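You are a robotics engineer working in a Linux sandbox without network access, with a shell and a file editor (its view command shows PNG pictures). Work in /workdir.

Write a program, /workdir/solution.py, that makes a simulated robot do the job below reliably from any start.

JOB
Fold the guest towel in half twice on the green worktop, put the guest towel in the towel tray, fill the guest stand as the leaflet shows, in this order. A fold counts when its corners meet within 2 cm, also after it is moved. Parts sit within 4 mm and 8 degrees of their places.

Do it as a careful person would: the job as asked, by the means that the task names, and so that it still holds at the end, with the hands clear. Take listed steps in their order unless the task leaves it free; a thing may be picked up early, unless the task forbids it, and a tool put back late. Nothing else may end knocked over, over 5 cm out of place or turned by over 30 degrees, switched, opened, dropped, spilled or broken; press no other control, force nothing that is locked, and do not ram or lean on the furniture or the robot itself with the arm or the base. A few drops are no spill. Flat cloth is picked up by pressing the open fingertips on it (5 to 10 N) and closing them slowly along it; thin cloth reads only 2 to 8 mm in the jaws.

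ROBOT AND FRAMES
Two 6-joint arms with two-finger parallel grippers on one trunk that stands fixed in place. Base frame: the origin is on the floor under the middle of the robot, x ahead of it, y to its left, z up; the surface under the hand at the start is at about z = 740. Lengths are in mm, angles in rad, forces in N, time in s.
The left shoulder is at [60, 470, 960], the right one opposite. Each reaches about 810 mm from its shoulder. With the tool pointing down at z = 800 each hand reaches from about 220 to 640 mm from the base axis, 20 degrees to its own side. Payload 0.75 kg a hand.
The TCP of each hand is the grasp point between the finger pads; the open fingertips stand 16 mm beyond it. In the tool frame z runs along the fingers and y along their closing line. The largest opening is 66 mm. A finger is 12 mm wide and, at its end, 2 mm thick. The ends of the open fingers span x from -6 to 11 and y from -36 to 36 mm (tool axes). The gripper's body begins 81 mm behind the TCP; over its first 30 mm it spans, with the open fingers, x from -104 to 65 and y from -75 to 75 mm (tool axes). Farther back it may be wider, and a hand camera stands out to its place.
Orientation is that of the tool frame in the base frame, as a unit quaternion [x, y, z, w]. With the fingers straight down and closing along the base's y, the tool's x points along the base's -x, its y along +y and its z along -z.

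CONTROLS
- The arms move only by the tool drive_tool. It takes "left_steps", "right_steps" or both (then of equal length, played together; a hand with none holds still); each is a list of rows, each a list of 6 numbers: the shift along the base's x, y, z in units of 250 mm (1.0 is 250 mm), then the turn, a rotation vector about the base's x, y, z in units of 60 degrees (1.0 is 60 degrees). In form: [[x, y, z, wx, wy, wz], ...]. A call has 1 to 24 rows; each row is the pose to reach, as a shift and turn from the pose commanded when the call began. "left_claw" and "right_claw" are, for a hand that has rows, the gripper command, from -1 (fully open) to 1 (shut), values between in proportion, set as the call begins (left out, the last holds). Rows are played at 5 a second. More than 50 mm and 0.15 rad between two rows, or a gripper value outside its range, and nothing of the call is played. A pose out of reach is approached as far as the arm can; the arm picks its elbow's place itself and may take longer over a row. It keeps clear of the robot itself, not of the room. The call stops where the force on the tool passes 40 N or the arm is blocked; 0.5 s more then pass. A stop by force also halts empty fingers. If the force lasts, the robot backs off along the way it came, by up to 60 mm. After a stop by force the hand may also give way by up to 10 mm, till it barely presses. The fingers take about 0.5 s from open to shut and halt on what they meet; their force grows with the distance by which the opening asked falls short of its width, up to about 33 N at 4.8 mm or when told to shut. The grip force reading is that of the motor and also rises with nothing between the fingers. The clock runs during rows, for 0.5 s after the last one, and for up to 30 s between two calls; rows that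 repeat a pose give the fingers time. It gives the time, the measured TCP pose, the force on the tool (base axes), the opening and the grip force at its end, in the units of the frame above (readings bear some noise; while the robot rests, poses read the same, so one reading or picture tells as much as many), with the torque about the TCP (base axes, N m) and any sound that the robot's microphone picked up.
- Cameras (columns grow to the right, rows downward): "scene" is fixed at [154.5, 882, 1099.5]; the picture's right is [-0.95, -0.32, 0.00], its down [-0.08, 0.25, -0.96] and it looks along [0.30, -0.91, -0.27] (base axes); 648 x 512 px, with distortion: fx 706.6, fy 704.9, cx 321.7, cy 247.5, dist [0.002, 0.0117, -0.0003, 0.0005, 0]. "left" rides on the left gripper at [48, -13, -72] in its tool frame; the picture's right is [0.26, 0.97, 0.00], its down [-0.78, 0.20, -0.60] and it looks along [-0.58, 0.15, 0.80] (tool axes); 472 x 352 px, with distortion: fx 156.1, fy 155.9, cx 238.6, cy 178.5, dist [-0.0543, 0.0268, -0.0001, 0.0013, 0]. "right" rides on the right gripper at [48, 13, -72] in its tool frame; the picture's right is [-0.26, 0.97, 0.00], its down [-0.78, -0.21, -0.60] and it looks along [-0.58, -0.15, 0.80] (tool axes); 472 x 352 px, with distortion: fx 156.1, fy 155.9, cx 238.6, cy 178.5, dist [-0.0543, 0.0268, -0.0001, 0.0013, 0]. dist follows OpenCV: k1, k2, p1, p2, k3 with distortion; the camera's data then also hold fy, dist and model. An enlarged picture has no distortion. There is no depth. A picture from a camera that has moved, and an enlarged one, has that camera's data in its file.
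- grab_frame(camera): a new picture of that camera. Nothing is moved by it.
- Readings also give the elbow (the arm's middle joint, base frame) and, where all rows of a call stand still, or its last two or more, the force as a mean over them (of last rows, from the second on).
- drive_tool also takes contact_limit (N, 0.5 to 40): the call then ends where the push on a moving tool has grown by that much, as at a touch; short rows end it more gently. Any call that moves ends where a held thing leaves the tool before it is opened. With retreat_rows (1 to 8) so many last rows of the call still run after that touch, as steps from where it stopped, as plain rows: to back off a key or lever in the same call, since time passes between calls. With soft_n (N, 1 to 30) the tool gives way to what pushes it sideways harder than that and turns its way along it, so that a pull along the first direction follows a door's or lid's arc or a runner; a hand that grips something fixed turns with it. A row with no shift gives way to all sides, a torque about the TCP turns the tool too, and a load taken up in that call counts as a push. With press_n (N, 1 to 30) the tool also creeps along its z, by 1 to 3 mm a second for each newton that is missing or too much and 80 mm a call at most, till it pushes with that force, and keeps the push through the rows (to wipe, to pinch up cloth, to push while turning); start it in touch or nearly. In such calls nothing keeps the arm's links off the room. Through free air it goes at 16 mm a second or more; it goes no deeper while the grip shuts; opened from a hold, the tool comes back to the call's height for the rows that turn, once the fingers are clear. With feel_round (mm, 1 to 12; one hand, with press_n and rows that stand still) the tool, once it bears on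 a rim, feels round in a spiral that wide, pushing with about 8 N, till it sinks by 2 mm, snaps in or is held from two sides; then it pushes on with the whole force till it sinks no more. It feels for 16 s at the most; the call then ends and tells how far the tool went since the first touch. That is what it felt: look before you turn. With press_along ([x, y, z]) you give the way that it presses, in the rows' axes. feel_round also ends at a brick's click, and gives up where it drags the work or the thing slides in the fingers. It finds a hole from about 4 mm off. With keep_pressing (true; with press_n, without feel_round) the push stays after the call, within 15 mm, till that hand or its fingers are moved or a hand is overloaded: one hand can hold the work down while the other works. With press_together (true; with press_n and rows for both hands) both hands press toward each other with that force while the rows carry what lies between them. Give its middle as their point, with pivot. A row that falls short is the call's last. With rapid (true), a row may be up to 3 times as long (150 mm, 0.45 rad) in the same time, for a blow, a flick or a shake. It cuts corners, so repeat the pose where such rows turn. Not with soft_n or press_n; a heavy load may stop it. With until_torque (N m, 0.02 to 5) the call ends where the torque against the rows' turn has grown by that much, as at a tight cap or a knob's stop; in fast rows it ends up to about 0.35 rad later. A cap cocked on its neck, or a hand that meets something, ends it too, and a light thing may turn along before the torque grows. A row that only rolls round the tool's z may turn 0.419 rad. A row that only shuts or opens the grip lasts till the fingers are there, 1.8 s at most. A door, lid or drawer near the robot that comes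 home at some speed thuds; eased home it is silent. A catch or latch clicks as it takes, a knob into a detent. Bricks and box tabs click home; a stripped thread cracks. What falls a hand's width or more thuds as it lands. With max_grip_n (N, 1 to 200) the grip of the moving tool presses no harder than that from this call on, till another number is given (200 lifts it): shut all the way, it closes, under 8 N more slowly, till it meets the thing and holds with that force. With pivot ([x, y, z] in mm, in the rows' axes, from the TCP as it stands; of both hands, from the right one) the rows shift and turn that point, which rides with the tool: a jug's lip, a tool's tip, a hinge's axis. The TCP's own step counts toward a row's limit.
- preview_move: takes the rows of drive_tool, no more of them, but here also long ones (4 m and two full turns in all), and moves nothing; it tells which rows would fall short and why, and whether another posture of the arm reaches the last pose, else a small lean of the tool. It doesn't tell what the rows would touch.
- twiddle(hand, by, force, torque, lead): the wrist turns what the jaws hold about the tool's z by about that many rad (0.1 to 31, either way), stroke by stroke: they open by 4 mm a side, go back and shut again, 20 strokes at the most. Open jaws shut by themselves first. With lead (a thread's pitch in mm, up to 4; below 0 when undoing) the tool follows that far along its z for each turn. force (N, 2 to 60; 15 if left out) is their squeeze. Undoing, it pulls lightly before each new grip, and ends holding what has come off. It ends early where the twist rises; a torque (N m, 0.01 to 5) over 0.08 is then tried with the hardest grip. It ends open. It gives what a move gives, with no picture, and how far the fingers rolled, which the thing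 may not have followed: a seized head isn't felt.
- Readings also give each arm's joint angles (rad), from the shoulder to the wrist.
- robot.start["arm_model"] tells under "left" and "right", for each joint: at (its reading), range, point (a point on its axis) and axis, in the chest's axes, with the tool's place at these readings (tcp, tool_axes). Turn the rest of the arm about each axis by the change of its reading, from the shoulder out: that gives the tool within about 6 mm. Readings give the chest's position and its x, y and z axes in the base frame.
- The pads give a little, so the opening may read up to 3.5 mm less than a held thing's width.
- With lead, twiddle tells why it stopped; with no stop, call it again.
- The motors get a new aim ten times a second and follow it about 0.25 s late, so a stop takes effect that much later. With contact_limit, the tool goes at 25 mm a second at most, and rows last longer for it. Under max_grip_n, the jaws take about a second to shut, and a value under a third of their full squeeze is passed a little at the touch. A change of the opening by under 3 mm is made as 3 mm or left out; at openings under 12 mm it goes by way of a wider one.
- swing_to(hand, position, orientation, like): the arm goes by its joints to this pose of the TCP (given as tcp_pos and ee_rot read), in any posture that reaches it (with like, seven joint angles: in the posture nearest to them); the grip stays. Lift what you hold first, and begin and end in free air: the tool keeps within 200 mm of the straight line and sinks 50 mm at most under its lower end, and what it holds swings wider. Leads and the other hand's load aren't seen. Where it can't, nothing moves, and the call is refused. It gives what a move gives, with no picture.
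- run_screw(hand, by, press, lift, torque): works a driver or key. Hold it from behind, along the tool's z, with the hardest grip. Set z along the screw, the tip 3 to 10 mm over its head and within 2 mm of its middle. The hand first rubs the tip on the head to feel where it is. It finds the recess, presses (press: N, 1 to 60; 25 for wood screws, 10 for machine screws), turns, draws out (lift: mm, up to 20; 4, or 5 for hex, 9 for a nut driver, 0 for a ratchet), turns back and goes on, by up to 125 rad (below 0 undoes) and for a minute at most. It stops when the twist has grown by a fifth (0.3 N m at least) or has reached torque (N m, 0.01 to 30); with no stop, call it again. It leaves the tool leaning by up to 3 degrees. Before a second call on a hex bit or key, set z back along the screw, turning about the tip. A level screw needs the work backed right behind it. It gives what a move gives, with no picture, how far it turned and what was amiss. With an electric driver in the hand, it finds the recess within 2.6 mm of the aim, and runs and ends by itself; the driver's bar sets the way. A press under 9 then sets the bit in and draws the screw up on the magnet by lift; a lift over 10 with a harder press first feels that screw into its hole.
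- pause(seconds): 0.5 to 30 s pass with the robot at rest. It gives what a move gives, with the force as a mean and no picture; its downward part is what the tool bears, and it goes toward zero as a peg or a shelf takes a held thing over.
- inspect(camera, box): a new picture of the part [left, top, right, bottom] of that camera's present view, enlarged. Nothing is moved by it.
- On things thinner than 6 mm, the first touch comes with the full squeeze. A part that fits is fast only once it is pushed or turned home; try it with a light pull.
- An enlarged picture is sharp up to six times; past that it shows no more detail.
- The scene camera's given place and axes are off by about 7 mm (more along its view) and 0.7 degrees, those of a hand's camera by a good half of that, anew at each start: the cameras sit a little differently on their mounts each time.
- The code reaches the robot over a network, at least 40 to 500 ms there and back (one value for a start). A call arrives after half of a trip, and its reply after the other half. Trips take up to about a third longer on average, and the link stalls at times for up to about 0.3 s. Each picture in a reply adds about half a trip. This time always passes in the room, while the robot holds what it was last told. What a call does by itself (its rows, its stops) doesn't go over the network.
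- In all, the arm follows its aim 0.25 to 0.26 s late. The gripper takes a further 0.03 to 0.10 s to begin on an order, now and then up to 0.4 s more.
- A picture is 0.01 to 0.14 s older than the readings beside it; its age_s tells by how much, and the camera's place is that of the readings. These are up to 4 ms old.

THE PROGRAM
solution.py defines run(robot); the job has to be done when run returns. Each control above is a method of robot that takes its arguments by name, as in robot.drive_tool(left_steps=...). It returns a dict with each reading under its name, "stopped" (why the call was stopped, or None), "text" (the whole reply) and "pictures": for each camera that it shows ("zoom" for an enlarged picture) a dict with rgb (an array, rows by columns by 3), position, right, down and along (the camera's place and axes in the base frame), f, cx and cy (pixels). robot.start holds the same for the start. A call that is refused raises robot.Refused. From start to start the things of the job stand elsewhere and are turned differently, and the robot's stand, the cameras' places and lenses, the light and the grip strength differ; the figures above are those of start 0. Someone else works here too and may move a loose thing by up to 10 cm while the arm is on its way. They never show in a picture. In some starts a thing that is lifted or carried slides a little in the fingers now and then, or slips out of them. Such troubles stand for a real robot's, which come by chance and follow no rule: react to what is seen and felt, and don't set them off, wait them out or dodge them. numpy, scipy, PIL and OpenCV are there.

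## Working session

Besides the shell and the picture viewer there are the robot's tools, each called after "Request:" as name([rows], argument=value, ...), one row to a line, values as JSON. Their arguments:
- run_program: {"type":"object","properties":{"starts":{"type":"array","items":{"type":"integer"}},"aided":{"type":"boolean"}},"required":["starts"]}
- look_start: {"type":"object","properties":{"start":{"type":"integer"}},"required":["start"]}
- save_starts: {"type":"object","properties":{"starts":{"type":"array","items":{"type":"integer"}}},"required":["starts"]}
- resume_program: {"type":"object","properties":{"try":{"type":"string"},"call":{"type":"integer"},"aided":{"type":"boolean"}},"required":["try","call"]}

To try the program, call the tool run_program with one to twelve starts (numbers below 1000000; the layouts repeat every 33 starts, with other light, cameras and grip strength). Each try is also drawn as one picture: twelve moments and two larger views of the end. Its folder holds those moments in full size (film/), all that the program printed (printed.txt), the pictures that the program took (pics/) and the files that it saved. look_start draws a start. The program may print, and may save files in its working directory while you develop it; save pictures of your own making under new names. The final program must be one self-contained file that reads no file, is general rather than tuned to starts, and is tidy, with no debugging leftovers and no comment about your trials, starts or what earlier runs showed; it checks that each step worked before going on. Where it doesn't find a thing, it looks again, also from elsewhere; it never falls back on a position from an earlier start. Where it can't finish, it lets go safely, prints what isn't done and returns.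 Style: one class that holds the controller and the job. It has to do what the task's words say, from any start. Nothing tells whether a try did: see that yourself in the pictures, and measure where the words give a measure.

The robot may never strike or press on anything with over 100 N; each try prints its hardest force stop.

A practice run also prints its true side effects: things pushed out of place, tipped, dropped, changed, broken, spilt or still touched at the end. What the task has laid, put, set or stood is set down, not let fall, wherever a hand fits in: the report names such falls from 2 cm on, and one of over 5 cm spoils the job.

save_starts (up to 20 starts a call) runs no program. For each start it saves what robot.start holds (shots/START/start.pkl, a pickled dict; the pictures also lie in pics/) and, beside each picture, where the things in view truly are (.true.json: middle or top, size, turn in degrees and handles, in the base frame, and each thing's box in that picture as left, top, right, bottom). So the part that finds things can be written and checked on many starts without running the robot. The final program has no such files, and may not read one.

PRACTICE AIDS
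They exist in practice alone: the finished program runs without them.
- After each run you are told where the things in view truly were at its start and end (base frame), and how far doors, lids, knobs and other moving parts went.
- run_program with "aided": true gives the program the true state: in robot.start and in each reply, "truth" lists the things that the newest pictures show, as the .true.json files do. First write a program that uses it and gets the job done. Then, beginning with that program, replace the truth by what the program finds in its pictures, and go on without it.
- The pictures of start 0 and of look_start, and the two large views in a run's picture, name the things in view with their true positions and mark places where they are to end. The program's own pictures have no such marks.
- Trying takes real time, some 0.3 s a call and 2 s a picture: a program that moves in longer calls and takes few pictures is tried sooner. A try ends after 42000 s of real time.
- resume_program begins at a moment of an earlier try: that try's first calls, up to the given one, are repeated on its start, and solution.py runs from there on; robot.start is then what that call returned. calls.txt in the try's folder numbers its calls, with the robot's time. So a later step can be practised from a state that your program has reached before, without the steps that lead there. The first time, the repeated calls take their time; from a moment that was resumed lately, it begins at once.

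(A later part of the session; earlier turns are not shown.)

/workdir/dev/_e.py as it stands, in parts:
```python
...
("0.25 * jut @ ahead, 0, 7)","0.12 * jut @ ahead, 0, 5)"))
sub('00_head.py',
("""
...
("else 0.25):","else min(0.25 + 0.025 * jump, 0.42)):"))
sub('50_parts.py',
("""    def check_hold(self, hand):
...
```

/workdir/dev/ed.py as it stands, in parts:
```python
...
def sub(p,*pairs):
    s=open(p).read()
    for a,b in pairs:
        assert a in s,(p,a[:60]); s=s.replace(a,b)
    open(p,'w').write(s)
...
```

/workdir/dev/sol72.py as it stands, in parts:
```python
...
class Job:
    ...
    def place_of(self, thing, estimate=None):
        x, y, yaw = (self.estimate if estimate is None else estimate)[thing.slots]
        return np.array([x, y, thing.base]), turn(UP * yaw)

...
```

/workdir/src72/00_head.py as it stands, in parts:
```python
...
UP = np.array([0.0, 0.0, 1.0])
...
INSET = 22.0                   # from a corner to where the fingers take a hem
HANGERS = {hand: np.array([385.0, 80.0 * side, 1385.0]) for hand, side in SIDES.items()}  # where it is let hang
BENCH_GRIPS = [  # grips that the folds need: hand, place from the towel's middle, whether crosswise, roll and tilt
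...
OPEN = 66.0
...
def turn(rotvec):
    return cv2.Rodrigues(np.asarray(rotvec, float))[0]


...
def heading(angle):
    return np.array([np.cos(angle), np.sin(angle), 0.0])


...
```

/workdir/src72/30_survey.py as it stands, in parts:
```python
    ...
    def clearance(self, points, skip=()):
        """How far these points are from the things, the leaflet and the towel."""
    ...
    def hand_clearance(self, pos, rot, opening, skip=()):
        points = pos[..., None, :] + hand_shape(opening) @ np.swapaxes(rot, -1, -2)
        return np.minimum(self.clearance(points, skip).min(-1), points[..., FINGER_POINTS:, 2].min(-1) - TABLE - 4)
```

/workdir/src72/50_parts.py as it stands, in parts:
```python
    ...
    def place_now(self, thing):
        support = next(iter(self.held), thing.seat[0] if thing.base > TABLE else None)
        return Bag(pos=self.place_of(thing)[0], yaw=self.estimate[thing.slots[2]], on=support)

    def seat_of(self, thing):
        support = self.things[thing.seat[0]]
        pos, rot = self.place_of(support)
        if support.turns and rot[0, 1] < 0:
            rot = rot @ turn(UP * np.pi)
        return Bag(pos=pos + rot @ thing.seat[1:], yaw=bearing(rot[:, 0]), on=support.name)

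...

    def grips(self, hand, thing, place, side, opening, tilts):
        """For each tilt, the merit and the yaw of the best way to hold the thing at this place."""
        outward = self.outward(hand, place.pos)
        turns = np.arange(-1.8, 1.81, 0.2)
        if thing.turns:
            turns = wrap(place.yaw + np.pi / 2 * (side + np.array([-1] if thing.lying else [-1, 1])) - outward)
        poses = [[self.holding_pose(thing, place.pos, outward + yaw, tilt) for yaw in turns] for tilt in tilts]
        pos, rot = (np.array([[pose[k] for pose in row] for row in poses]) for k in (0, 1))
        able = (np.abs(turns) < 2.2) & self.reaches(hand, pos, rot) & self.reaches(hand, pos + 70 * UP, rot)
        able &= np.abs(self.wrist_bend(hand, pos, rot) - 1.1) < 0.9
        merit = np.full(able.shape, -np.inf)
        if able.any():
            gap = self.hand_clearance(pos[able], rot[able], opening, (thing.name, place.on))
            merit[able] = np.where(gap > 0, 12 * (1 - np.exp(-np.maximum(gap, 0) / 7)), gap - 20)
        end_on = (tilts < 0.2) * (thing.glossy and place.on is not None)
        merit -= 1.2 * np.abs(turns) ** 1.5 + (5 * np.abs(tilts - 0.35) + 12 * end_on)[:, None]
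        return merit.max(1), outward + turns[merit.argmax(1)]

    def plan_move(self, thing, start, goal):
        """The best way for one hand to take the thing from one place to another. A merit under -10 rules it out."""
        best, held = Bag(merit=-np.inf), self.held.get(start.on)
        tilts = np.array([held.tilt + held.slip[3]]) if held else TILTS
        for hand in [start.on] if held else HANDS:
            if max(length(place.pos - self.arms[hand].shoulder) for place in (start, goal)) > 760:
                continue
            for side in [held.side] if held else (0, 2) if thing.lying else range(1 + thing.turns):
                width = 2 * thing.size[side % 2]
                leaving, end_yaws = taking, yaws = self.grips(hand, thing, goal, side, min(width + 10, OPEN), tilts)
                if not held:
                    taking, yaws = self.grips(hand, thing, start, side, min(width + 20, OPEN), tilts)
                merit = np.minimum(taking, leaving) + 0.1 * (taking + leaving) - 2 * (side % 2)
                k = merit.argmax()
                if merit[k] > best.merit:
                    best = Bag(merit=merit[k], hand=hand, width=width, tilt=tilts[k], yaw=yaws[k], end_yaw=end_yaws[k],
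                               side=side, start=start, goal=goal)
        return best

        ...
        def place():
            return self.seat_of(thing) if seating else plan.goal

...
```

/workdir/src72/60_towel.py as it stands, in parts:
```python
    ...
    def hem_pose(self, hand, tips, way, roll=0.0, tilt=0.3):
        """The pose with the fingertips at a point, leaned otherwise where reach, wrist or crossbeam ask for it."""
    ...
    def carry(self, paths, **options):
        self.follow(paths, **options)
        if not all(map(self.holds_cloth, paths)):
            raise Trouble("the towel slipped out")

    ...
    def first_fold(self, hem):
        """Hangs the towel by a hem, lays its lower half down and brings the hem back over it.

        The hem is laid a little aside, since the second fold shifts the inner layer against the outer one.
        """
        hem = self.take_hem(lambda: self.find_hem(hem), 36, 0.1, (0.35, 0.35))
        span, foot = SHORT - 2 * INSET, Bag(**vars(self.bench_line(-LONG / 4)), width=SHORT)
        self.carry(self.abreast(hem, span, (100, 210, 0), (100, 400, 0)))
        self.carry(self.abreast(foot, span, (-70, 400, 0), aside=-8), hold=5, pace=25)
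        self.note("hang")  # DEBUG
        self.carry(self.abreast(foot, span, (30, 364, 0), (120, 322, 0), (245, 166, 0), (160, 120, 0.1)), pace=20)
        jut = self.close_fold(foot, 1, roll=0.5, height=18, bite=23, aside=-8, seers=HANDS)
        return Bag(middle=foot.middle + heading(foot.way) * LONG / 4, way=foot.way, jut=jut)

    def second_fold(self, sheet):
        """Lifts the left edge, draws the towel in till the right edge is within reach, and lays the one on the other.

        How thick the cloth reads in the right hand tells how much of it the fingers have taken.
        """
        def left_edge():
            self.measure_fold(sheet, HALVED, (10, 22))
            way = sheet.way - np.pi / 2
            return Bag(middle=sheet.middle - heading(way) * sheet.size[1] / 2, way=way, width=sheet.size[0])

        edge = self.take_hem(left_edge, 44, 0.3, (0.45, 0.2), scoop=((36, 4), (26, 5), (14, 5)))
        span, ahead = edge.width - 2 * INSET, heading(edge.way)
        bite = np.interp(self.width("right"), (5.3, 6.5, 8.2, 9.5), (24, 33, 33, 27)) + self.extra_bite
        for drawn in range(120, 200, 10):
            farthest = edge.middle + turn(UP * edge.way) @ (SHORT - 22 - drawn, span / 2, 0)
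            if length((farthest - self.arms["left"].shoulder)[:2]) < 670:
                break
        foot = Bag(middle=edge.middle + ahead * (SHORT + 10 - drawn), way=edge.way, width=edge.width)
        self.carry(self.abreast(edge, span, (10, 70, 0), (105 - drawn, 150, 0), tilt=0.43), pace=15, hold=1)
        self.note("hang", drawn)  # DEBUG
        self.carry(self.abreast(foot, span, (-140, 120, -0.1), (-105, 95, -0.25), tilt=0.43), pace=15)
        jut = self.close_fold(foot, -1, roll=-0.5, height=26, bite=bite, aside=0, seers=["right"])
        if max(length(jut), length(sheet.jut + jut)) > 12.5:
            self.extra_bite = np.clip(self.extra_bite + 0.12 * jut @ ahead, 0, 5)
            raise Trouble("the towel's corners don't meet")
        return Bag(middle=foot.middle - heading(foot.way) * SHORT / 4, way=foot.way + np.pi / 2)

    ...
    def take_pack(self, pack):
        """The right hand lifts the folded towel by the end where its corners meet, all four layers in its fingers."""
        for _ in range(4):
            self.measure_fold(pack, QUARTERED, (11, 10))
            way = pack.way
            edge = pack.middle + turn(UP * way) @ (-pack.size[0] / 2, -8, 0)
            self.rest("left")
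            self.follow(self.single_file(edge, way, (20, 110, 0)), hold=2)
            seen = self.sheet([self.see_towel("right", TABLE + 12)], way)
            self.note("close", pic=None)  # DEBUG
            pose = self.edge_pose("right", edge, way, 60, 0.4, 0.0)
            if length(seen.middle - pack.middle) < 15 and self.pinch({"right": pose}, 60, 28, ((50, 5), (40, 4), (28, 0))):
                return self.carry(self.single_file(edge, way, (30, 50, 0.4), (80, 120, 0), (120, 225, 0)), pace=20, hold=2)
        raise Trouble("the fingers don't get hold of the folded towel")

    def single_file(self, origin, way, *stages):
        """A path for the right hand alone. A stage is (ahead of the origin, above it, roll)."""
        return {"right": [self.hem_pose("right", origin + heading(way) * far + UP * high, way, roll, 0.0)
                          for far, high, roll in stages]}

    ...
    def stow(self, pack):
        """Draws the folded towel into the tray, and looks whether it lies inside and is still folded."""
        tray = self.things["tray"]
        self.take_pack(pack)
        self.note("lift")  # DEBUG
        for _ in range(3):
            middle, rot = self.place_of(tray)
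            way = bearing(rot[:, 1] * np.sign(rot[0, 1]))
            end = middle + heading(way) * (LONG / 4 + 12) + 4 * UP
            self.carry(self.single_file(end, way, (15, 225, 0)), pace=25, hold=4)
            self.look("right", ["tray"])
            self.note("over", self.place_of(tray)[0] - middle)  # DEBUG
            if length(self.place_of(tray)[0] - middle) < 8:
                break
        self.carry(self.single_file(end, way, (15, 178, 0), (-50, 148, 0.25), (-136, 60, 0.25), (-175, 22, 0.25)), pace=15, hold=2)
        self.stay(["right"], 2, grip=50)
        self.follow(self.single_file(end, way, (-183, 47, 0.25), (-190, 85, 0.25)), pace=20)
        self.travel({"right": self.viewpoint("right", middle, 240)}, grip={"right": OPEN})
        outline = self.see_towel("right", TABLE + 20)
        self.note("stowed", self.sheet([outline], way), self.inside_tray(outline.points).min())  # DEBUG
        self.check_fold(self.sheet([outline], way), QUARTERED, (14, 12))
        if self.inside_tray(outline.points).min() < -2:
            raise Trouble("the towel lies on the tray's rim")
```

```bash
cd /workdir; cat src/30_survey.py src/70_job.py; sed -n 262,300p src/60_towel.py
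```

```text
    # ------------------------------------------------------------------ looking round

    def calibrate_fingers(self):
        first = [self.develop(camera, picture) for camera, picture in self.robot.start["pictures"].items()]
        for _ in range(3):
            sightings = {hand: [] for hand in HANDS}
            for opening in (OPEN, 16):
                if abs(self.width("left") - opening) > 3:
                    self.stay(HANDS, 2, grip=opening)
                for hand in HANDS:
                    x, y = next(view.centre for view in first if view.camera == hand)
                    sightings[hand].append((self.picture(hand, (x - 82, y - 68, x + 76, y + 50)), self.width(hand)))
            if all([self.find_mount(hand, sightings[hand]) for hand in HANDS]):
                return
            self.follow({hand: [(self.pose(hand)[0] + [35, 0, 10], None)] for hand in HANDS}, hold=2)

    def look_from(self, left, right):
        self.travel({hand: (np.array(pos, float), tool_axes(*angles)) for hand, (pos, *angles) in zip(HANDS, (left, right))},
                    grip={hand: OPEN for hand in HANDS if hand not in self.held})
        return [self.look(hand, THINGS) for hand in HANDS]

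    def viewpoint(self, hand, point, height, yaw=None):
        """A pose from which the hand's camera has a point on the worktop well in view."""
        yaw = self.outward(hand, point) if yaw is None else yaw
        for tilt in np.arange(-0.3, 0.9, 0.04):
            pos = at(point, TABLE + height) - heading(yaw) * ((height + 70) * np.tan(tilt + 0.25) - 48)
            if (tilt > 0 or pos[0] < 270) and self.reaches(hand, pos, tool_axes(yaw, tilt)):
                break
        return pos, tool_axes(yaw, tilt)

    def survey(self):
        """Looks over the worktop from several sides, which also calibrates the arms."""
        self.rest(*HANDS)
        views = [self.look(camera, THINGS) for camera in ("scene", *HANDS)]
        for stations in SURVEY:
            views += self.look_from(*stations)
        for stations in FURTHER_LOOKS:
            if not all(thing.known for thing in self.things.values()):
                views += self.look_from(*stations)
        if not self.things["stand"].known:
            raise Trouble("the stand isn't to be seen")
        self.map_ground(views)

    def search(self, thing):
        for stations in SURVEY[::-1] + FURTHER_LOOKS:
            if not thing.known:
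                self.look_from(*stations)
        if not thing.known:
            raise Trouble(f"the {thing.name} isn't to be seen")

    def map_ground(self, views):
        """Maps the worktop, and the heights of what has no model: the towel and the leaning leaflet."""
        green, orange = np.zeros((2, *MAP_SHAPE), bool)
        for view in views:
            above = self.from_above(self.aim(view))
            near = length(MAP_POINTS - view.pos[:2]) < 2.6 * (view.pos[2] - TABLE)
            green |= ndimage.binary_opening(near & (above == LABEL["green"]), np.ones((5, 5)))
            orange |= near & (above == LABEL["orange"])
        towel = largest(ndimage.binary_opening(orange & ~green, np.ones((7, 7))))
        bare = largest(green | grow(towel | self.footprints(), 6))
        worktop = paint(MAP_SHAPE, [np.argwhere(bare)[:, ::-1]])
        stand = self.place_of(self.things["stand"])[0]
        behind = (MAP_POINTS[..., 0] > stand[0]) & (np.abs(MAP_POINTS[..., 1] - stand[1]) < 400)
        leaflet = np.maximum.accumulate(ndimage.binary_opening(behind & ~bare, np.ones((12, 25))), axis=0)
        self.ground = Bag(margin=ndimage.distance_transform_edt(np.pad(worktop & ~leaflet, 1))[1:-1, 1:-1] * CELL,
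                          towel=towel, leaflet=ndimage.maximum_filter(np.cumsum(leaflet, 0) * 2 * CELL, (13, 15)).clip(0, 270))

    def footprints(self):
        return paint(MAP_SHAPE, [to_cells(self.place_of(thing)[0] + thing.pieces[0] @ self.place_of(thing)[1].T)[:, ::-1]
                                 for thing in self.things.values() if thing.known])

    def clearance(self, points, skip=()):
        """How far these points are from the things, the leaflet and the towel."""
        cells = tuple(np.moveaxis(np.clip(to_cells(points).astype(int), 0, np.array(MAP_SHAPE) - 1), -1, 0))
        relief = np.maximum(self.ground.leaflet[cells], 0 if "towel" in skip else 14 * self.ground.towel[cells])
        gaps = np.where(relief > 0, 0.5 * (points[..., 2] - TABLE - relief), 999.0)
        for thing in self.things.values():
            if thing.known and thing.name not in skip:
                pos, rot = self.place_of(thing)
                local = np.abs((points - pos) @ rot)
                if thing.turns:
                    beyond = local - thing.size
                else:
                    beyond = np.stack([length(local[..., :2]), local[..., 2]], -1) - thing.size[1:]
                gaps = np.minimum(gaps, length(np.maximum(beyond, 0)) + np.minimum(beyond.max(-1), 0))
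        return gaps

    def hand_clearance(self, pos, rot, opening, skip=()):
        points = pos[..., None, :] + hand_shape(opening) @ np.swapaxes(rot, -1, -2)
        return np.minimum(self.clearance(points, skip).min(-1), points[..., FINGER_POINTS:, 2].min(-1) - TABLE - 4)

    # ------------------------------------------------------------------ the job

    def get_ready(self):
        self.calibrate_fingers()
        self.survey()

    def do_towel(self):
        """Opens the towel out, however it lies, folds it twice and lays it in the tray."""
        self.search(self.things["tray"])
        self.bench = self.choose_bench()
        self.clear_bench()
        print("CYCLE {}", fmt(self.bench))  # DEBUG
        self.stow(self.second_fold(self.first_fold(self.open_out())))

    def fill_stand(self):
        """Seats the parts in the leaflet's order, then looks whether they are all still there."""
        parts = [self.things[name] for name in PARTS]
        for thing in parts:
            self.seat_part(thing)
        stand = self.place_of(self.things["stand"])[0]
        hand = "left" if stand[1] > 0 else "right"
        doubtful = [thing for thing in parts if all(other.seat[0] != thing.name for other in parts)]
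        self.rest(OTHER[hand])
        for height, yaw in ((200, 0), (160, 0.7), (160, -0.7)):
            self.travel({hand: self.viewpoint(hand, stand, height, self.outward(hand, stand) + yaw)}, grip={hand: OPEN})
            view = self.look(hand, ["stand"])
            self.reseat()
            doubtful = [thing for thing in doubtful if thing.name not in view.seen and not self.shows(view, thing)]
            print("FINAL", len(self.robot.log), [thing.name for thing in doubtful])  # DEBUG
            if not doubtful:
                return self.rest(*HANDS)
        for thing in doubtful:
            self.unseat(view, thing)
        raise Trouble(f"the {doubtful[0].name} isn't in its place")

    def free_hands(self):
        """Sets down whatever the hands hold, and takes them out of the way."""
        for held in list(self.held.values()):
            self.bring(held.thing, lambda: True, lambda: self.plan_detour(held.thing))
        self.let_towel_down()
        self.rest(*HANDS)

    def persist(self, step, tries):
        """Whether a step could be done. After each mishap it starts over, with free hands and a fresh look round."""
        for attempt in range(tries):
            try:
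                if attempt:
                    self.free_hands()
                    self.survey()
                step()
                return True
            except Trouble as trouble:
                print("TROUBLE", len(self.robot.log), end=" ")  # DEBUG
                print("Mishap:", trouble)
        return False

    def run(self):
        steps = [(self.get_ready, 3, "finding the things"),
                 (self.do_towel, TOWEL_TRIES, "folding the towel and putting it in the tray"),
                 (self.fill_stand, 5, "filling the stand")]
        while steps and self.persist(*steps[0][:2]):
            steps.pop(0)
        if steps:
            self.persist(self.free_hands, 3)
        print("Not done: " + "; ".join(name for _, _, name in steps) if steps else "The job is done.")
    def draw_apart(self, low, goal, toward, slope, axes):
        """Takes the lower hand to a goal while the upper one swings down round it by `slope`, toward a heading."""
        poses = {hand: self.pose(hand) for hand in (low, OTHER[low])}
        slack = 10 + 2 * max(sum(map(self.width, HANDS)) - 9, 0)
        reach = max(length(poses["left"][0] - poses["right"][0]) - slack, 85)
        paths = {hand: [] for hand in poses}
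        for part in np.linspace(0.2, 1, 5):
            first = poses[low][0] + (goal - poses[low][0]) * part
            second = first + (heading(toward) * np.sin(slope * part) + UP * np.cos(slope * part)) * reach
            for (hand, (_, rot)), pos in zip(poses.items(), (first, second)):
                paths[hand].append(self.within_reach(hand, pos, turn(rotvec(axes[hand] @ rot.T) * part) @ rot))
        self.carry(paths, hold=3)

    def take_diagonal(self, holder, by_corner):
        """Passes the towel from hand to hand by its lowest point till it hangs at full length, by opposite corners.

        Returns the lower hand and the length of cloth between the hands.
        """
        for _ in range(14):
            hand, side = OTHER[holder], -SIDES[holder]
            drop = self.take_lowest_point(hand)
            if by_corner and drop > 395 and max(map(self.width, HANDS)) < 5:
                return hand, max(drop, 440)
            self.draw_apart(hand, HANGERS[hand], -side * np.pi / 2, 2.3,
                            {hand: tool_axes(-side * 1.05, 1.2), holder: tool_axes(side * 1.3, 0.9)})
            self.stay([holder], 3, grip=OPEN)
            holder, by_corner = hand, True
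            self.note("passed")  # DEBUG
        raise Trouble("the towel doesn't fall open")

    def lay_diagonal(self, low, reach):
        """Draws the towel over the worktop by its diagonal, which lays the two free corners out. The right hand lets go."""
        def place(hand, far, high):
            return self.bench.middle + ahead * far + UP * high + right * ((hand == "right") * reach - 205)

        way = self.bench.way / 2
        ahead, right = heading(way), heading(way - np.pi / 2)
        axes = {"left": tool_axes(way - np.pi / 2, 0.6), "right": tool_axes(way + 1.1, 0.4)}
        self.draw_apart(low, place(low, -140, 320), way - SIDES[low] * np.pi / 2, np.pi / 2, axes)
```

```bash
cd /workdir/dev; cat x3.py; cat var.txt; cat xb.sh; cat ed.py; cat build.sh; cat f1.py | head -60; ls ../runs | tail -5; cat ../runs/074*/out.txt | tail -20
```

```text
def exp(x):
    import h as H
    j=Job(x); x.job=j; notes(j,dict(pics=0)); note=j.note
    class Go(Exception): pass
    def n2(tag,*a,**k):
        note(tag,*a,**k); j.last=a
        if tag=='sheet' and len(x.log)>=UPTO: raise Go
    j.note=n2; ready=j.get_ready
    def get_ready(): ready(); j.F=H.frame(j)
    j.get_ready=get_ready
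    try: j.run()
    except Go: pass
    V=variant(); j.note=note; pack=j.last[0]; way=pack.way; edge=pack.middle+turn(UP*way)@(-pack.size[0]/2,V['y'],0); j.rest('left')
    j.follow(j.single_file(edge,way,(20,110,0)),hold=2); j.see_towel('right',TABLE+12)
    print(j.pinch({'right':j.edge_pose('right',edge,way,60,.4,0.)},60,28,((50,5),(40,4),(28,0))))
    j.carry(j.single_file(edge,way,(30,50,.4),(80,120,0),(120,225,0)),pace=20,hold=2)
    middle,rot=j.place_of(j.things['tray']); way=bearing(rot[:,1]*np.sign(rot[0,1])); end=middle+heading(way)*(LONG/4+12)+4*UP; F=turn(UP*way)
    def tell(t):
        x.grab_frame(camera='right'); c=(C(j)-end)@F; p,r=j.pose('right')
        print('>',len(x.log),t,'tips',fmt((p+TIP*r[:,2]-end)@F),'z',fmt(-r[:,2]@F),fmt(c.round().astype(int)))
    def go(*st,**o): j.follow({'right':[j.hem_pose('right',end+F@(f,l,h),way,r,t) for f,l,h,r,t in st]},**o)
    end=end+F[:,1]*(V['y']+4); go((15,0,225,0,0),pace=25,hold=4); tell('over'); x.szoom(end+UP*110,190)
    P=PATHS[V['p']]
    for k,st in enumerate(P):
        if st=='open': j.stay(['right'],2,grip=50)
        elif isinstance(st,int): j.stay(['right'],2,grip=st)
        else: go(*st,pace=15 if j.width('right')<20 else 20,hold=2 if j.width('right')<20 else 0)
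        tell(k)
    j.travel({'right':j.viewpoint('right',middle,240)},grip={'right':OPEN}); o=j.see_towel('right',TABLE+20); h=j.sheet([o],way); print('>',len(x.log),fmt((h.middle-middle)@F),fmt([h.way-way,h.size,h.fill,j.inside_tray(o.points).min()]))
    c=C(j)[:,:2]; print('> e',length(c[:,None]-c).max().round())
A=[(15,0,178,0,0),(-50,0,148,.25,0),(-136,0,60,.25,0)]; OUT=[(-183,0,47,.25,0),(-190,0,85,.25,0)]
PATHS=[[A,[(-155,0,41,.25,0)],[(-175,0,22,.25,0)],'open',OUT],
[[(15,0,178,0,0),(-50,0,148,0,0),(-136,0,60,0,0)],[(-155,0,41,.1,0)],[(-175,0,22,.25,0)],'open',OUT],
]
p=1,y=-26 p=0,y=-26#!/bin/bash
# xb.sh exp srcdir run call
cd /workdir; ( cat $2/[0-8]*.py; echo; echo; cat dev/tl.py dev/$1; echo "
UPTO=$4
def run(robot):
    import sys; sys.path.insert(0,'/workdir/dev'); import h
    h.harness(robot,exp,'$3',$4)" ) > solution.py
import os
os.chdir('/workdir/src')
def sub(p,*pairs):
    s=open(p).read()
    for a,b in pairs:
        assert a in s,(p,a[:60]); s=s.replace(a,b)
    open(p,'w').write(s)
def cut(p,a,b,new):
    s=open(p).read(); i=s.index(a); k=s.index(b,i) if b else len(s); open(p,'w').write(s[:i]+new+s[k:])
#!/bin/bash
# build.sh experiment.py [replay upto]
cd /workdir; cat src/[0-8]*.py > dev/job.py
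( cat src/[0-8]*.py; echo; echo; cat dev/tl.py dev/$1; echo "
def run(robot):
    import sys; sys.path.insert(0,'/workdir/dev'); import h
    h.harness(robot,exp,${2:+'$2'}${2:+,}$3)" ) > solution.py
python3 -c "import ast;ast.parse(open('/workdir/solution.py').read())"
def exp(x):
    import h as H
    j=Job(x); x.job=j; notes(j,dict(pics=0)); ready=j.get_ready; fill=j.fill_stand
    def get_ready(): ready(); j.F=H.frame(j) if 'truth' in x.start else None
    j.get_ready=get_ready; j.run()
072_start177
072_start183
072_start187
073_start167
074_start167
201 t329 hang 140 C[[-74,184,147],[-70,7,3],[-69,-1,8],[-81,183,160]]
204 t332 back [[-72,-6]] C[[-80,80,62],[-70,7,3],[-70,1,8],[-88,74,73]]
206 t335 back [[-72,-3]] C[[-69,39,41],[-72,8,3],[-70,1,8],[-75,32,50]]
207 t337 end  C[[-66,26,25],[-72,8,3],[-72,1,10],[-73,19,33]]
210 t339 hover [[-70,-2]] C[[-67,16,24],[-71,9,3],[-72,2,8],[-73,5,15]]
210 t339 jut [1.9,0.77,0] C[[-67,16,24],[-71,9,3],[-72,2,8],[-73,5,15]]
213 t344 sheet {mid=[478,0.2,740] way=0.46 siz=[212,140] fil=0.94} C[[-67,16,24],[-71,9,3],[-72,2,8],[-73,5,15]]
variant p=0,y=-26
220 t378 pressed [[0.6,1,0.9]]
225 t386 pinched  r12{0:[27,-17,-22],1:[30,21,9],2:[41,18,0],3:[41,4,-22]}
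True
> 229 over tips [15,-0.96,225] z [-0.34,0.1,0.94] [[13,-24,268],[-12,-31,223],[-10,-41,234],[-5,-39,260]]
> 232 0 tips [-139,3.0,68] z [-0.25,-0.01,0.97] [[-137,-24,109],[-166,-26,65],[-163,-37,75],[-155,-40,101]]
> 234 1 tips [-155,-1.3,45] z [-0.25,-0,0.97] [[-152,-29,86],[-182,-29,43],[-180,-41,54],[-170,-43,79]]
> 236 2 tips [-176,0.62,23] z [-0.25,0.01,0.97] [[-171,-23,65],[-203,-26,21],[-203,-37,33],[-191,-40,58]]
> 238 3 tips [-176,0.79,22] z [-0.25,0,0.97] [[-202,-28,52],[-221,-34,3],[-214,-40,29],[-211,-37,41]]
> 240 4 tips [-189,-1.5,83] z [-0.25,-0,0.97] [[-217,-27,25],[-221,-35,3],[-221,-43,8],[-221,-38,15]]
> 243 [-0.63,-8.1,0] [-0.15,[198,142],0.97,14]
> e 16.0
[243 t414 r476] end
```

```bash
cd /workdir/dev; cat snap.py; cat tl.py | head -60; grep -n "either\|Trying\|PLAN\|TROUBLE" ../runs/072_start174/out.txt | tail -50 | cut -c1-200
```

```text
"""snap.py sol run call...: the Job's state just after these calls"""
import sys,importlib.util,io,contextlib,pickle,h,os
def take(sol,run,calls):
    sp=importlib.util.spec_from_file_location('sol',sol); S=importlib.util.module_from_spec(sp); sp.loader.exec_module(S)
    x=h.Proxy(None,run,max(calls)+9); call=S.Job.call; todo=sorted(calls)
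    def f(j,c,**k):
        while todo and len(x.log)>=todo[0]:
            pickle.dump(({a:b for a,b in vars(j).items() if a!='robot' and not callable(b)},x.truths),open(f'/workdir/dev/snaps/{run}_{todo.pop(0)}.pkl','wb'))
        if not todo: raise h.EndOfLog
        return call(j,c,**k)
    S.Job.call=f
    with contextlib.redirect_stdout(io.StringIO()):
        try: S.exp(x)
        except h.EndOfLog: pass
    assert not todo,todo
def load(Job,x,run,call):
    j=Job(x); d,x.truths=pickle.load(open(f'/workdir/dev/snaps/{run}_{call}.pkl','rb'))
    for key in('arms','things'):
        for n,o in d[key].items():
            for a,b in vars(getattr(j,key)[n]).items(): vars(o).setdefault(a,b)
    vars(j).update(d); x.job=j; x.log=list(x.old[:call]); x.state=j.state
    if x.truths: j.F=h.frame(j)
    return j
def offline(run,call,sol='/workdir/solution.py'):
    sp=importlib.util.spec_from_file_location('sol',sol); S=importlib.util.module_from_spec(sp); sp.loader.exec_module(S)
    return load(S.Job,h.Proxy(None,run),run,call),S
if __name__=='__main__': take(sys.argv[1],sys.argv[2],list(map(int,sys.argv[3:])))
def truth(x,name):
    import h as H
    return x.truths.get(H.NAME.get(name,name),{})
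def C(j): return j.F(j.robot.corners())
def intool(j,h,r=90):
    return {k:((c-j.pose(h)[0])@j.pose(h)[1]).round(0).tolist() for k,c in enumerate(C(j)) if length(c-j.pose(h)[0])<r}
def snap(j,tag,P=(380,-150,850),r=260,cams=()):
    x=j.robot; x.szoom(np.array(P),r)
    for c in cams: x.grab_frame(camera=c)
    print(x.tag(),tag,C(j).round(0).astype(int).tolist(),'L',j.pose('left')[0].round(0),j.width('left'),'R',j.pose('right')[0].round(0),j.width('right'))
def begin(x):
    import h as H
    j=Job(x); x.job=j; j.calibrate_fingers(); j.survey(); j.F=H.frame(j); return j
def variant():
    import os
    f='/workdir/dev/var.txt'; v=open(f).read().split()
    if os.getcwd().startswith('/workdir/runs'): open(f,'w').write(' '.join(v[1:]+v[:1]))
    print('variant',v[0]); return eval('dict(%s)'%v[0])
def watch(j):
    x=j.robot; rl=j.release; fh=j.fit_held
    def release(h,p):
        n=j.held[h].thing.name
        try: rl(h,p)
        finally: T=truth(x,n); print('   true',len(x.log),T.get('foot_top_z',[0])[0],T.get('tilt',0))
    def fit(v,h):
        fh(v,h); print('   held',(h.debug[0]*[1,1,1,57,1]).round(1),h.debug[1],'%.2f %.2f'%h.debug[2:4],j.width(v.camera))
    j.release=release; j.fit_held=fit
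def fmt(v):
    if isinstance(v,Bag): return '{'+' '.join(k[:3]+'='+fmt(w) for k,w in vars(v).items())+'}'
    if isinstance(v,(list,tuple)) or isinstance(v,np.ndarray) and v.ndim: return '['+','.join(map(fmt,v))+']'
    if isinstance(v,(float,np.floating)): return '%.0f'%v if abs(v)>=10 else '%.1f'%v if abs(v)>=1.5 else '%.2g'%round(v,2)
    return str(v)
def notes(j,V={}):
    x=j.robot; j.V=V
    def note(tag,*a,pic=True):
        if pic and V.get("pics",1):
            x.szoom(j.bench.middle+UP*max(30,(max(j.pose(h)[0][2] for h in HANDS)-740)*0.6),270)
            if tag in('pinched','missed','took','end'): [x.grab_frame(camera=h) for h in HANDS if j.width(h)<30]
        B=lambda p:((np.array(p)-j.bench.middle)@turn(UP*j.bench.way)).round().astype(int)
        if tag in('hover','back'): a=[[None if c is None else B(c)[:2] for c in a[0]]]
        if tag=='tip': c=C(j); a=[a[0]-c[c[:,2].argmin()],max(j.pose(h)[0][2] for h in HANDS)-a[0][2]]
        s=' '.join(map(fmt,a))
        if 'truth' in x.start and tag not in('pressed','tip'):
            s+=' '+(' '.join(h[0]+fmt(j.width(h))+str(intool(j,h,75)).replace('.0','').replace(' ','') for h in HANDS if j.width(h)<30) if tag in('pinched','missed','took') else 'C'+fmt(B(C(j))))
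        print(len(x.log),'t%d'%j.state['clock'],tag,s)
    j.note=note
156:   either 621 purple miniature False -1.00 0.38 None [802,462,-0.58]
157:   either 623 purple miniature False 0.37 0.74 [586,320,0] [583,302,-0.22]
158:   either 624 purple miniature False -1.00 -1.00 None None
159:   either 626 purple miniature False -1.00 0.51 None [580,271,2.8]
160:   either 627 purple miniature False -1.00 -1.00 None None
161:PLAN 1282.2 purple miniature left 9.4 0.7 UP True
162:   either 630 purple miniature False 0.48 0.68 [568,267,0] [576,289,-3.1]
163:   either 632 purple miniature False 0.53 0.81 [566,266,0] [577,301,-0.04]
164:Trying again: the purple miniature wasn't where it had been
165:TROUBLE 633 Mishap: there is no way to move the purple miniature
166:   either 635 purple miniature False -1.00 0.59 None [590,290,-0.34]
167:   either 636 purple miniature False 0.34 0.46 [588,299,0] [623,314,-0.94]
168:   either 637 purple miniature False -1.00 -1.00 None None
169:   either 639 purple miniature False 0.39 0.74 [590,303,0] [590,295,-0.38]
170:   either 640 purple miniature False -1.00 0.39 None [781,74,-1.3]
171:   either 642 purple miniature False 0.45 0.62 [578,270,0] [588,302,-0.3]
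172:   either 643 purple miniature False -1.00 -1.00 None None
173:   either 645 purple miniature False 0.44 0.63 [576,267,0] [589,299,-0.38]
174:   either 646 purple miniature False -1.00 0.37 None [782,77,-1.1]
175:TROUBLE 646 Mishap: there is no way to move the purple miniature
176:   either 648 purple miniature False -1.00 0.59 None [591,290,-0.38]
177:   either 649 purple miniature False 0.35 0.47 [586,298,0] [620,314,-0.9]
178:   either 650 purple miniature False -1.00 -1.00 None None
179:   either 652 purple miniature False 0.39 0.74 [590,301,0] [591,295,-0.38]
180:   either 653 purple miniature False -1.00 0.40 None [788,74,-1.3]
181:   either 655 purple miniature False 0.45 0.62 [578,270,0] [588,301,-0.3]
182:   either 656 purple miniature False -1.00 -1.00 None None
183:   either 658 purple miniature False 0.45 0.63 [579,268,0] [592,300,-0.38]
184:   either 659 purple miniature False -1.00 0.38 None [783,76,-1.1]
185:TROUBLE 659 Mishap: there is no way to move the purple miniature
186:   either 661 purple miniature False -1.00 0.58 None [591,292,-0.38]
187:   either 662 purple miniature False 0.34 0.47 [587,294,0] [620,314,-0.86]
188:   either 663 purple miniature False -1.00 -1.00 None None
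189:   either 665 purple miniature False 0.38 0.74 [592,301,0] [591,295,-0.38]
190:   either 666 purple miniature False -1.00 0.38 None [821,383,-0.78]
191:   either 668 purple miniature False 0.44 0.63 [577,269,0] [588,301,-0.3]
192:   either 669 purple miniature False -1.00 -1.00 None None
193:   either 671 purple miniature False 0.44 0.63 [578,268,0] [590,298,-0.34]
194:   either 672 purple miniature False -1.00 0.37 None [784,76,-1.1]
195:TROUBLE 672 Mishap: there is no way to move the purple miniature
196:   either 674 purple miniature False -1.00 0.58 None [590,291,-0.3]
197:   either 675 purple miniature False 0.34 0.46 [588,299,0] [621,313,-0.94]
198:   either 676 purple miniature False -1.00 -1.00 None None
199:   either 678 purple miniature False 0.40 0.74 [592,301,0] [591,294,-0.38]
200:   either 679 purple miniature False -1.00 0.38 None [786,79,-1.2]
201:   either 681 purple miniature False 0.45 0.63 [579,270,0] [588,301,-0.3]
202:   either 682 purple miniature False -1.00 -1.00 None None
203:   either 684 purple miniature False 0.44 0.63 [579,268,0] [591,299,-0.3]
204:   either 685 purple miniature False -1.00 0.38 None [784,77,-1.1]
205:TROUBLE 685 Mishap: there is no way to move the purple miniature
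```

```bash
cd /workdir/dev; cat ih.py; echo ------; cat ih4.py; echo -----; cat lay.py; ls snaps | wc -l; ls snaps | tail -30
```

```text
"""ih.py sol run: replays, stores every in-hand fit with the truth"""
import sys,importlib.util,io,contextlib,h,numpy as np,pickle,copy
sol,run=sys.argv[1:3]
sp=importlib.util.spec_from_file_location('sol',sol); S=importlib.util.module_from_spec(sp); sp.loader.exec_module(S)
x=h.Proxy(None,run); look=S.Job.look; fit=S.Job.fit_held; out=[]; ids=[]
def g(j,view,held):
    if not any(held is k for k in ids): ids.append(held)
    d={k:v for k,v in vars(held).items() if k!='debug'}
    out.append(dict(call=len(x.log),n=len(ids),held=copy.deepcopy(d),view={k:copy.deepcopy(v.astype(np.float16) if k=='mix' else v) for k,v in vars(view).items() if k!='tone'},width=j.width(view.camera)))
    fit(j,view,held)
def f(j,hand,search=()):
    v=look(j,hand,search)
    if hand in j.held:
        H=j.held[hand]; t=H.thing; T=lambda n:copy.deepcopy(x.truths.get(h.NAME.get(n,n)))
        out[-1].update(slip=H.slip.copy(),score=H.debug[3],pose=j.pose(hand),hp=(H.pos,H.rot),seat=j.seat_of(t).pos,sup=j.place_of(j.things[t.seat[0]])[0],T=T(t.name),TS=T(t.seat[0]),seen=t.seat[0] in v.seen,stand=j.place_of(j.things['stand']),Tst=T('stand'))
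    return v
S.Job.look=f; S.Job.fit_held=g
with contextlib.redirect_stdout(io.StringIO()):
    try: S.exp(x)
    except h.EndOfLog: pass
print(run,len(x.log),'of',len(x.old),len(out)); pickle.dump(out,open('/workdir/dev/snaps/ih_%s.pkl'%run,'wb'))
------
"""refits all stored in-hand views with the present solution and tells the bad ones"""
import pickle,sys,glob,numpy as np,ov,h,collections,copy
S=ov.load('/workdir/solution.py'); j=S.Job(h.Proxy(None,'29_14')); E=collections.defaultdict(list)
for f in sorted(glob.glob('snaps/ih_*.pkl')):
    n=0; o=[]
    for r in pickle.load(open(f,'rb')):
        t=r['held']['thing']
        if 'pose' not in r or not any(k in t.name.split()[-1] for k in sys.argv[1:]): continue
        if r['n']!=n: H=S.Bag(**r['held']); n=r['n']
        v=S.Bag(**r['view']); v.mix=v.mix.astype(np.float32); j.width=lambda _:r['width']; b=H.slip.copy(); j.fit_held(v,H)
        pos,rot=r['pose']; R=rot@H.rot; c=pos+rot@H.pos+R[:,2]*t.size[2]/2
        tt=r['T'].get('tilt',0); tt=abs(tt-90) if t.name in('cotton pot','tumbler') and tt>30 else abs(tt); et=np.degrees(np.arccos(R[2,2])); dz=r['T']['centre'][2]-c[2]
        E[t.name.split()[-1]].append((et-tt,dz))
        if abs(et-tt)>5 or abs(H.slip[3]-b[3])>.08: o.append('  %s %d %s est%d true%d dz%.0f slip%s sc%.2f'%(f[9:-4],r['call'],t.name[-4:],et,tt,dz,S.fmt(H.slip[:4]*[1,1,1,57]),H.debug[3]))
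    if o: print('\n'.join(o[:9]))
for k,v in E.items(): print(k,len(v),np.sqrt(np.mean(np.square(v),0)).round(2),(np.abs(v)[:,0]>5).sum())
-----
"""bench and parking plans on all layouts from the truth"""
import ov,h,u,numpy as np,cv2,sys,pickle,time
import os; S=ov.load(os.environ.get('SOL','/workdir/solution.py')); ims=[]
def world(s):
    j=S.Job(h.Proxy(None,'29_14')); T=u.truth0(s)
    for n,t in j.things.items():
        tt=T.get(h.NAME.get(n,n))
        if tt: j.assume(t,S.Bag(pos=S.at(tt.get('centre',tt.get('top')),740),yaw=np.radians(tt['yaw'])),1)
    P=lambda p:S.paint(S.MAP_SHAPE,[S.to_cells(p)[:,::-1]])
    w=T.get('green worktop') or dict(top=[602,-197],size=[1320,730],yaw=-90); top=P(u.rect(w['top'],w['size'],w['yaw'],740)); leaf=np.zeros(S.MAP_SHAPE,bool)
    l=T.get('leaflet'); c=l['centre'] if l else np.array(T['guest stand']['centre'])+[200,-100,0]
    leaf=(S.MAP_POINTS[...,0]>c[0]-65)&(abs(S.MAP_POINTS[...,1]-c[1])<150)
    t=T['guest towel']
    j.ground=S.Bag(margin=S.ndimage.distance_transform_edt(np.pad(top&~leaf,1))[1:-1,1:-1]*2,towel=P(np.array(t['corners']+t['own_corners'])),leaflet=S.ndimage.maximum_filter(np.cumsum(leaf,0)*4,(13,15)).clip(0,270))
    return j
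if __name__=='__main__':
  for s in range(33):
    j=world(s); t0=time.time(); j.bench=j.choose_bench(); out=[]
    def bring(t,done,choose):
        for k in range(3):
            if done(): return
            p=choose()
            if p.merit<-10: out.append(t.name+' FAIL'); t.known=False; return
            j.assume(t,p.goal,1); out.append('%s%s%d%s'%(t.name[:3],p.hand[0].upper(),p.merit,'' if p.goal.pos[1]>j.bench.middle[1] else '*'))
    j.bring=bring; j.clear_bench(); print(s,S.fmt(j.bench),' '.join(out),'%.0fs'%(time.time()-t0))
96
69_127_30.pkl
69_131_30.pkl
bt_55_35.pkl
bt_55_36.pkl
bt_55_37.pkl
bt_55_46.pkl
bt_60_48.pkl
bt_60_56.pkl
bt_60_58.pkl
bt_60_63.pkl
bt_60_64.pkl
bt_60_78.pkl
ih_69_100.pkl
ih_69_105.pkl
ih_69_109.pkl
ih_69_117.pkl
ih_69_118.pkl
ih_69_131.pkl
ih_70_141.pkl
ih_70_148.pkl
ih_70_150.pkl
ih_70_151.pkl
ih_70_154.pkl
ih_70_160.pkl
lr_55_35.pkl
lr_55_36.pkl
lr_55_37.pkl
lr_55_45.pkl
lr_55_46.pkl
lr_55_47.pkl
```

```bash
cd /workdir/dev; grep -n "Trying\|PLAN\|TROUBLE\|either" ../runs/072_start174/out.txt | sed -n 1,40p | cut -c1-160; (python3 ih.py sol72.py 72_165 > /tmp/ih165.txt 2>&1 &) ; python3 - <<'E'
from ed import *
sub('60_towel.py',
("(-pack.size[0] / 2, -8, 0)","(-pack.size[0] / 2, -OFF_CENTRE, 0)"),
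('''        """The right hand lifts the folded towel by the end where its corners meet, all four layers in its fingers."""''',
'''        """The right hand lifts the folded towel close to where its corners meet, all four layers in its fingers."""'''),
("self.single_file(edge, way, (20, 110, 0))","self.single_file(edge, way, (20, 0, 110, 0))"),
("self.single_file(edge, way, (30, 50, 0.4), (80, 120, 0), (120, 225, 0))","self.single_file(edge, way, (30, 0, 50, 0.4), (80, 0, 120, 0), (120, 0, 225, 0))"),
('''A stage is (ahead of the origin, above it, roll)."""
        return {"right": [self.hem_pose("right", origin + heading(way) * far + UP * high, way, roll, 0.0)
                          for far, high, roll in stages]}''',
'''A stage is (ahead of the origin, to its left, above it, roll)."""
        return {"right": [self.hem_pose("right", origin + turn(UP * way) @ place, way, roll, 0.0) for *place, roll in stages]}'''),
("self.single_file(end, way, (15, 225, 0))","self.single_file(end, way, (15, 0, 225, 0))"),
('''        self.carry(self.single_file(end, way, (15, 178, 0), (-50, 148, 0.25), (-136, 60, 0.25), (-175, 22, 0.25)), pace=15, hold=2)''',
'''        stages = (15, 0, 178, 0), (-50, -6, 148, 0.25), (-136, -18, 60, 0.25), (-175, -OFF_CENTRE, 22, 0.25)
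        self.carry(self.single_file(end, way, *stages), pace=15, hold=2)'''),
("self.single_file(end, way, (-183, 47, 0.25), (-190, 85, 0.25))","self.single_file(end, way, (-183, -OFF_CENTRE, 47, 0.25), (-190, -OFF_CENTRE, 85, 0.25))"),
("aside=-8), hold=5","aside=-9), hold=5"),
("bite=23, aside=-8,","bite=23, aside=-9,"),
("(24, 33, 33, 27)","(23, 33, 33, 27)"),
)
sub('00_head.py',
('''HANGERS = {''','''OFF_CENTRE = 24.0              # from the folded towel's middle line toward its corners, where it is carried
HANGERS = {'''))
sub('30_survey.py',
('''    def clearance(self, points, skip=()):
        """How far these points are from the things, the leaflet and the towel."""''',
'''    def clearance(self, points, skip=(), seated=()):
        """How far these points are from the leaflet, the towel and the things, some of them thought of as seated."""'''),
('''                pos, rot = self.place_of(thing)
                local = np.abs((points - pos) @ rot)
''','''                place = self.seat_of(thing) if thing.name in seated else self.place_now(thing)
                local = np.abs((points - place.pos) @ turn(UP * place.yaw))
'''),
('''    def hand_clearance(self, pos, rot, opening, skip=()):''','''    def hand_clearance(self, pos, rot, opening, skip, seated=()):'''),
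("self.clearance(points, skip).min(-1)","self.clearance(points, skip, seated).min(-1)"),
)
sub('50_parts.py',
('''    def grips(self, hand, thing, place, side, opening, tilts):''','''    def grips(self, hand, thing, place, side, opening, tilts, seated=()):'''),
("opening, (thing.name, place.on))","opening, (thing.name, place.on), seated)"),
("    def plan_move(self, thing, start, goal):","    def plan_move(self, thing, start, goal, seated=()):"),
("min(width + 10, OPEN), tilts)","min(width + 10, OPEN), tilts, seated)"),
("start, side, min(width + 20, OPEN), tilts)\n                merit =","start, side, min(width + 20, OPEN), tilts, seated)\n                merit ="),
)
E
grep -n "def plan_detour" -A42 ../src/50_parts.py | tail -16
```

```text
1:PLAN 35.1 purple miniature left 14.1 0.33 None False
3:PLAN 72.9 cotton pot left 11.8 0.0 None False
5:PLAN 104.9 soap left 9.4 0.33 None False
23:TROUBLE 132 Mishap: the towel slipped out
51:TROUBLE 238 Mishap: a pose is out of reach
79:TROUBLE 342 Mishap: a pose is out of reach
137:PLAN 1112.3 blue miniature left 14.3 0.33 stand False
140:PLAN 1151.7 yellow miniature left 11.8 0.33 stand False
143:PLAN 1191.5 red miniature left 11.4 0.33 stand False
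146:PLAN 1232.3 purple miniature left 11.5 0.33 stand False
148:Trying again: stopped in row 5 (left hand): the held thing left the tool; the commanded pose is now the measured one
149:   either 611 purple miniature True 0.63 0.44 [590,296,-0.34] [577,265,0]
150:   either 612 purple miniature True 0.36 -1.00 [778,77,-1.1] None
151:   either 614 purple miniature True 0.63 0.44 [588,302,-0.3] [577,270,0]
152:   either 615 purple miniature True -1.00 -1.00 None None
153:   either 617 purple miniature True 0.74 0.39 [588,297,-0.42] [588,303,0]
154:   either 618 purple miniature False -1.00 0.42 None [599,283,2.5]
155:   either 620 purple miniature False -1.00 -1.00 None None
156:   either 621 purple miniature False -1.00 0.38 None [802,462,-0.58]
157:   either 623 purple miniature False 0.37 0.74 [586,320,0] [583,302,-0.22]
158:   either 624 purple miniature False -1.00 -1.00 None None
159:   either 626 purple miniature False -1.00 0.51 None [580,271,2.8]
160:   either 627 purple miniature False -1.00 -1.00 None None
161:PLAN 1282.2 purple miniature left 9.4 0.7 UP True
162:   either 630 purple miniature False 0.48 0.68 [568,267,0] [576,289,-3.1]
163:   either 632 purple miniature False 0.53 0.81 [566,266,0] [577,301,-0.04]
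164:Trying again: the purple miniature wasn't where it had been
165:TROUBLE 633 Mishap: there is no way to move the purple miniature
166:   either 635 purple miniature False -1.00 0.59 None [590,290,-0.34]
167:   either 636 purple miniature False 0.34 0.46 [588,299,0] [623,314,-0.94]
168:   either 637 purple miniature False -1.00 -1.00 None None
169:   either 639 purple miniature False 0.39 0.74 [590,303,0] [590,295,-0.38]
170:   either 640 purple miniature False -1.00 0.39 None [781,74,-1.3]
171:   either 642 purple miniature False 0.45 0.62 [578,270,0] [588,302,-0.3]
172:   either 643 purple miniature False -1.00 -1.00 None None
173:   either 645 purple miniature False 0.44 0.63 [576,267,0] [589,299,-0.38]
174:   either 646 purple miniature False -1.00 0.37 None [782,77,-1.1]
175:TROUBLE 646 Mishap: there is no way to move the purple miniature
176:   either 648 purple miniature False -1.00 0.59 None [591,290,-0.38]
177:   either 649 purple miniature False 0.35 0.47 [586,298,0] [620,314,-0.9]
94-                if plan.merit > -10:
95-                    onward = self.plan_righting(thing, spot) if thing.lying else self.plan_move(thing, spot, seat)
96-                    plan.worth = min(plan.merit, max(onward.merit, -8 if allowed else -30)) - 0.2 * cost.min()
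97-                    best = max(best, plan, key=lambda option: option.worth)
98-            cost[length(spots - spots[index]) < 45] = np.inf
99-        return best
100-
101-    # ------------------------------------------------------------------ moving the parts
102-
103-    def find_again(self, hand, thing):
104-        """Looks at the thing from here, and from higher up if it has gone. Returns how far its top lay from its place."""
105-        def top():
106-            pos, rot = self.place_of(thing)
107-            return pos + rot @ thing.pieces[-1][-32:].mean(0)
108-
109-        before, here = top(), self.pose(hand)
```

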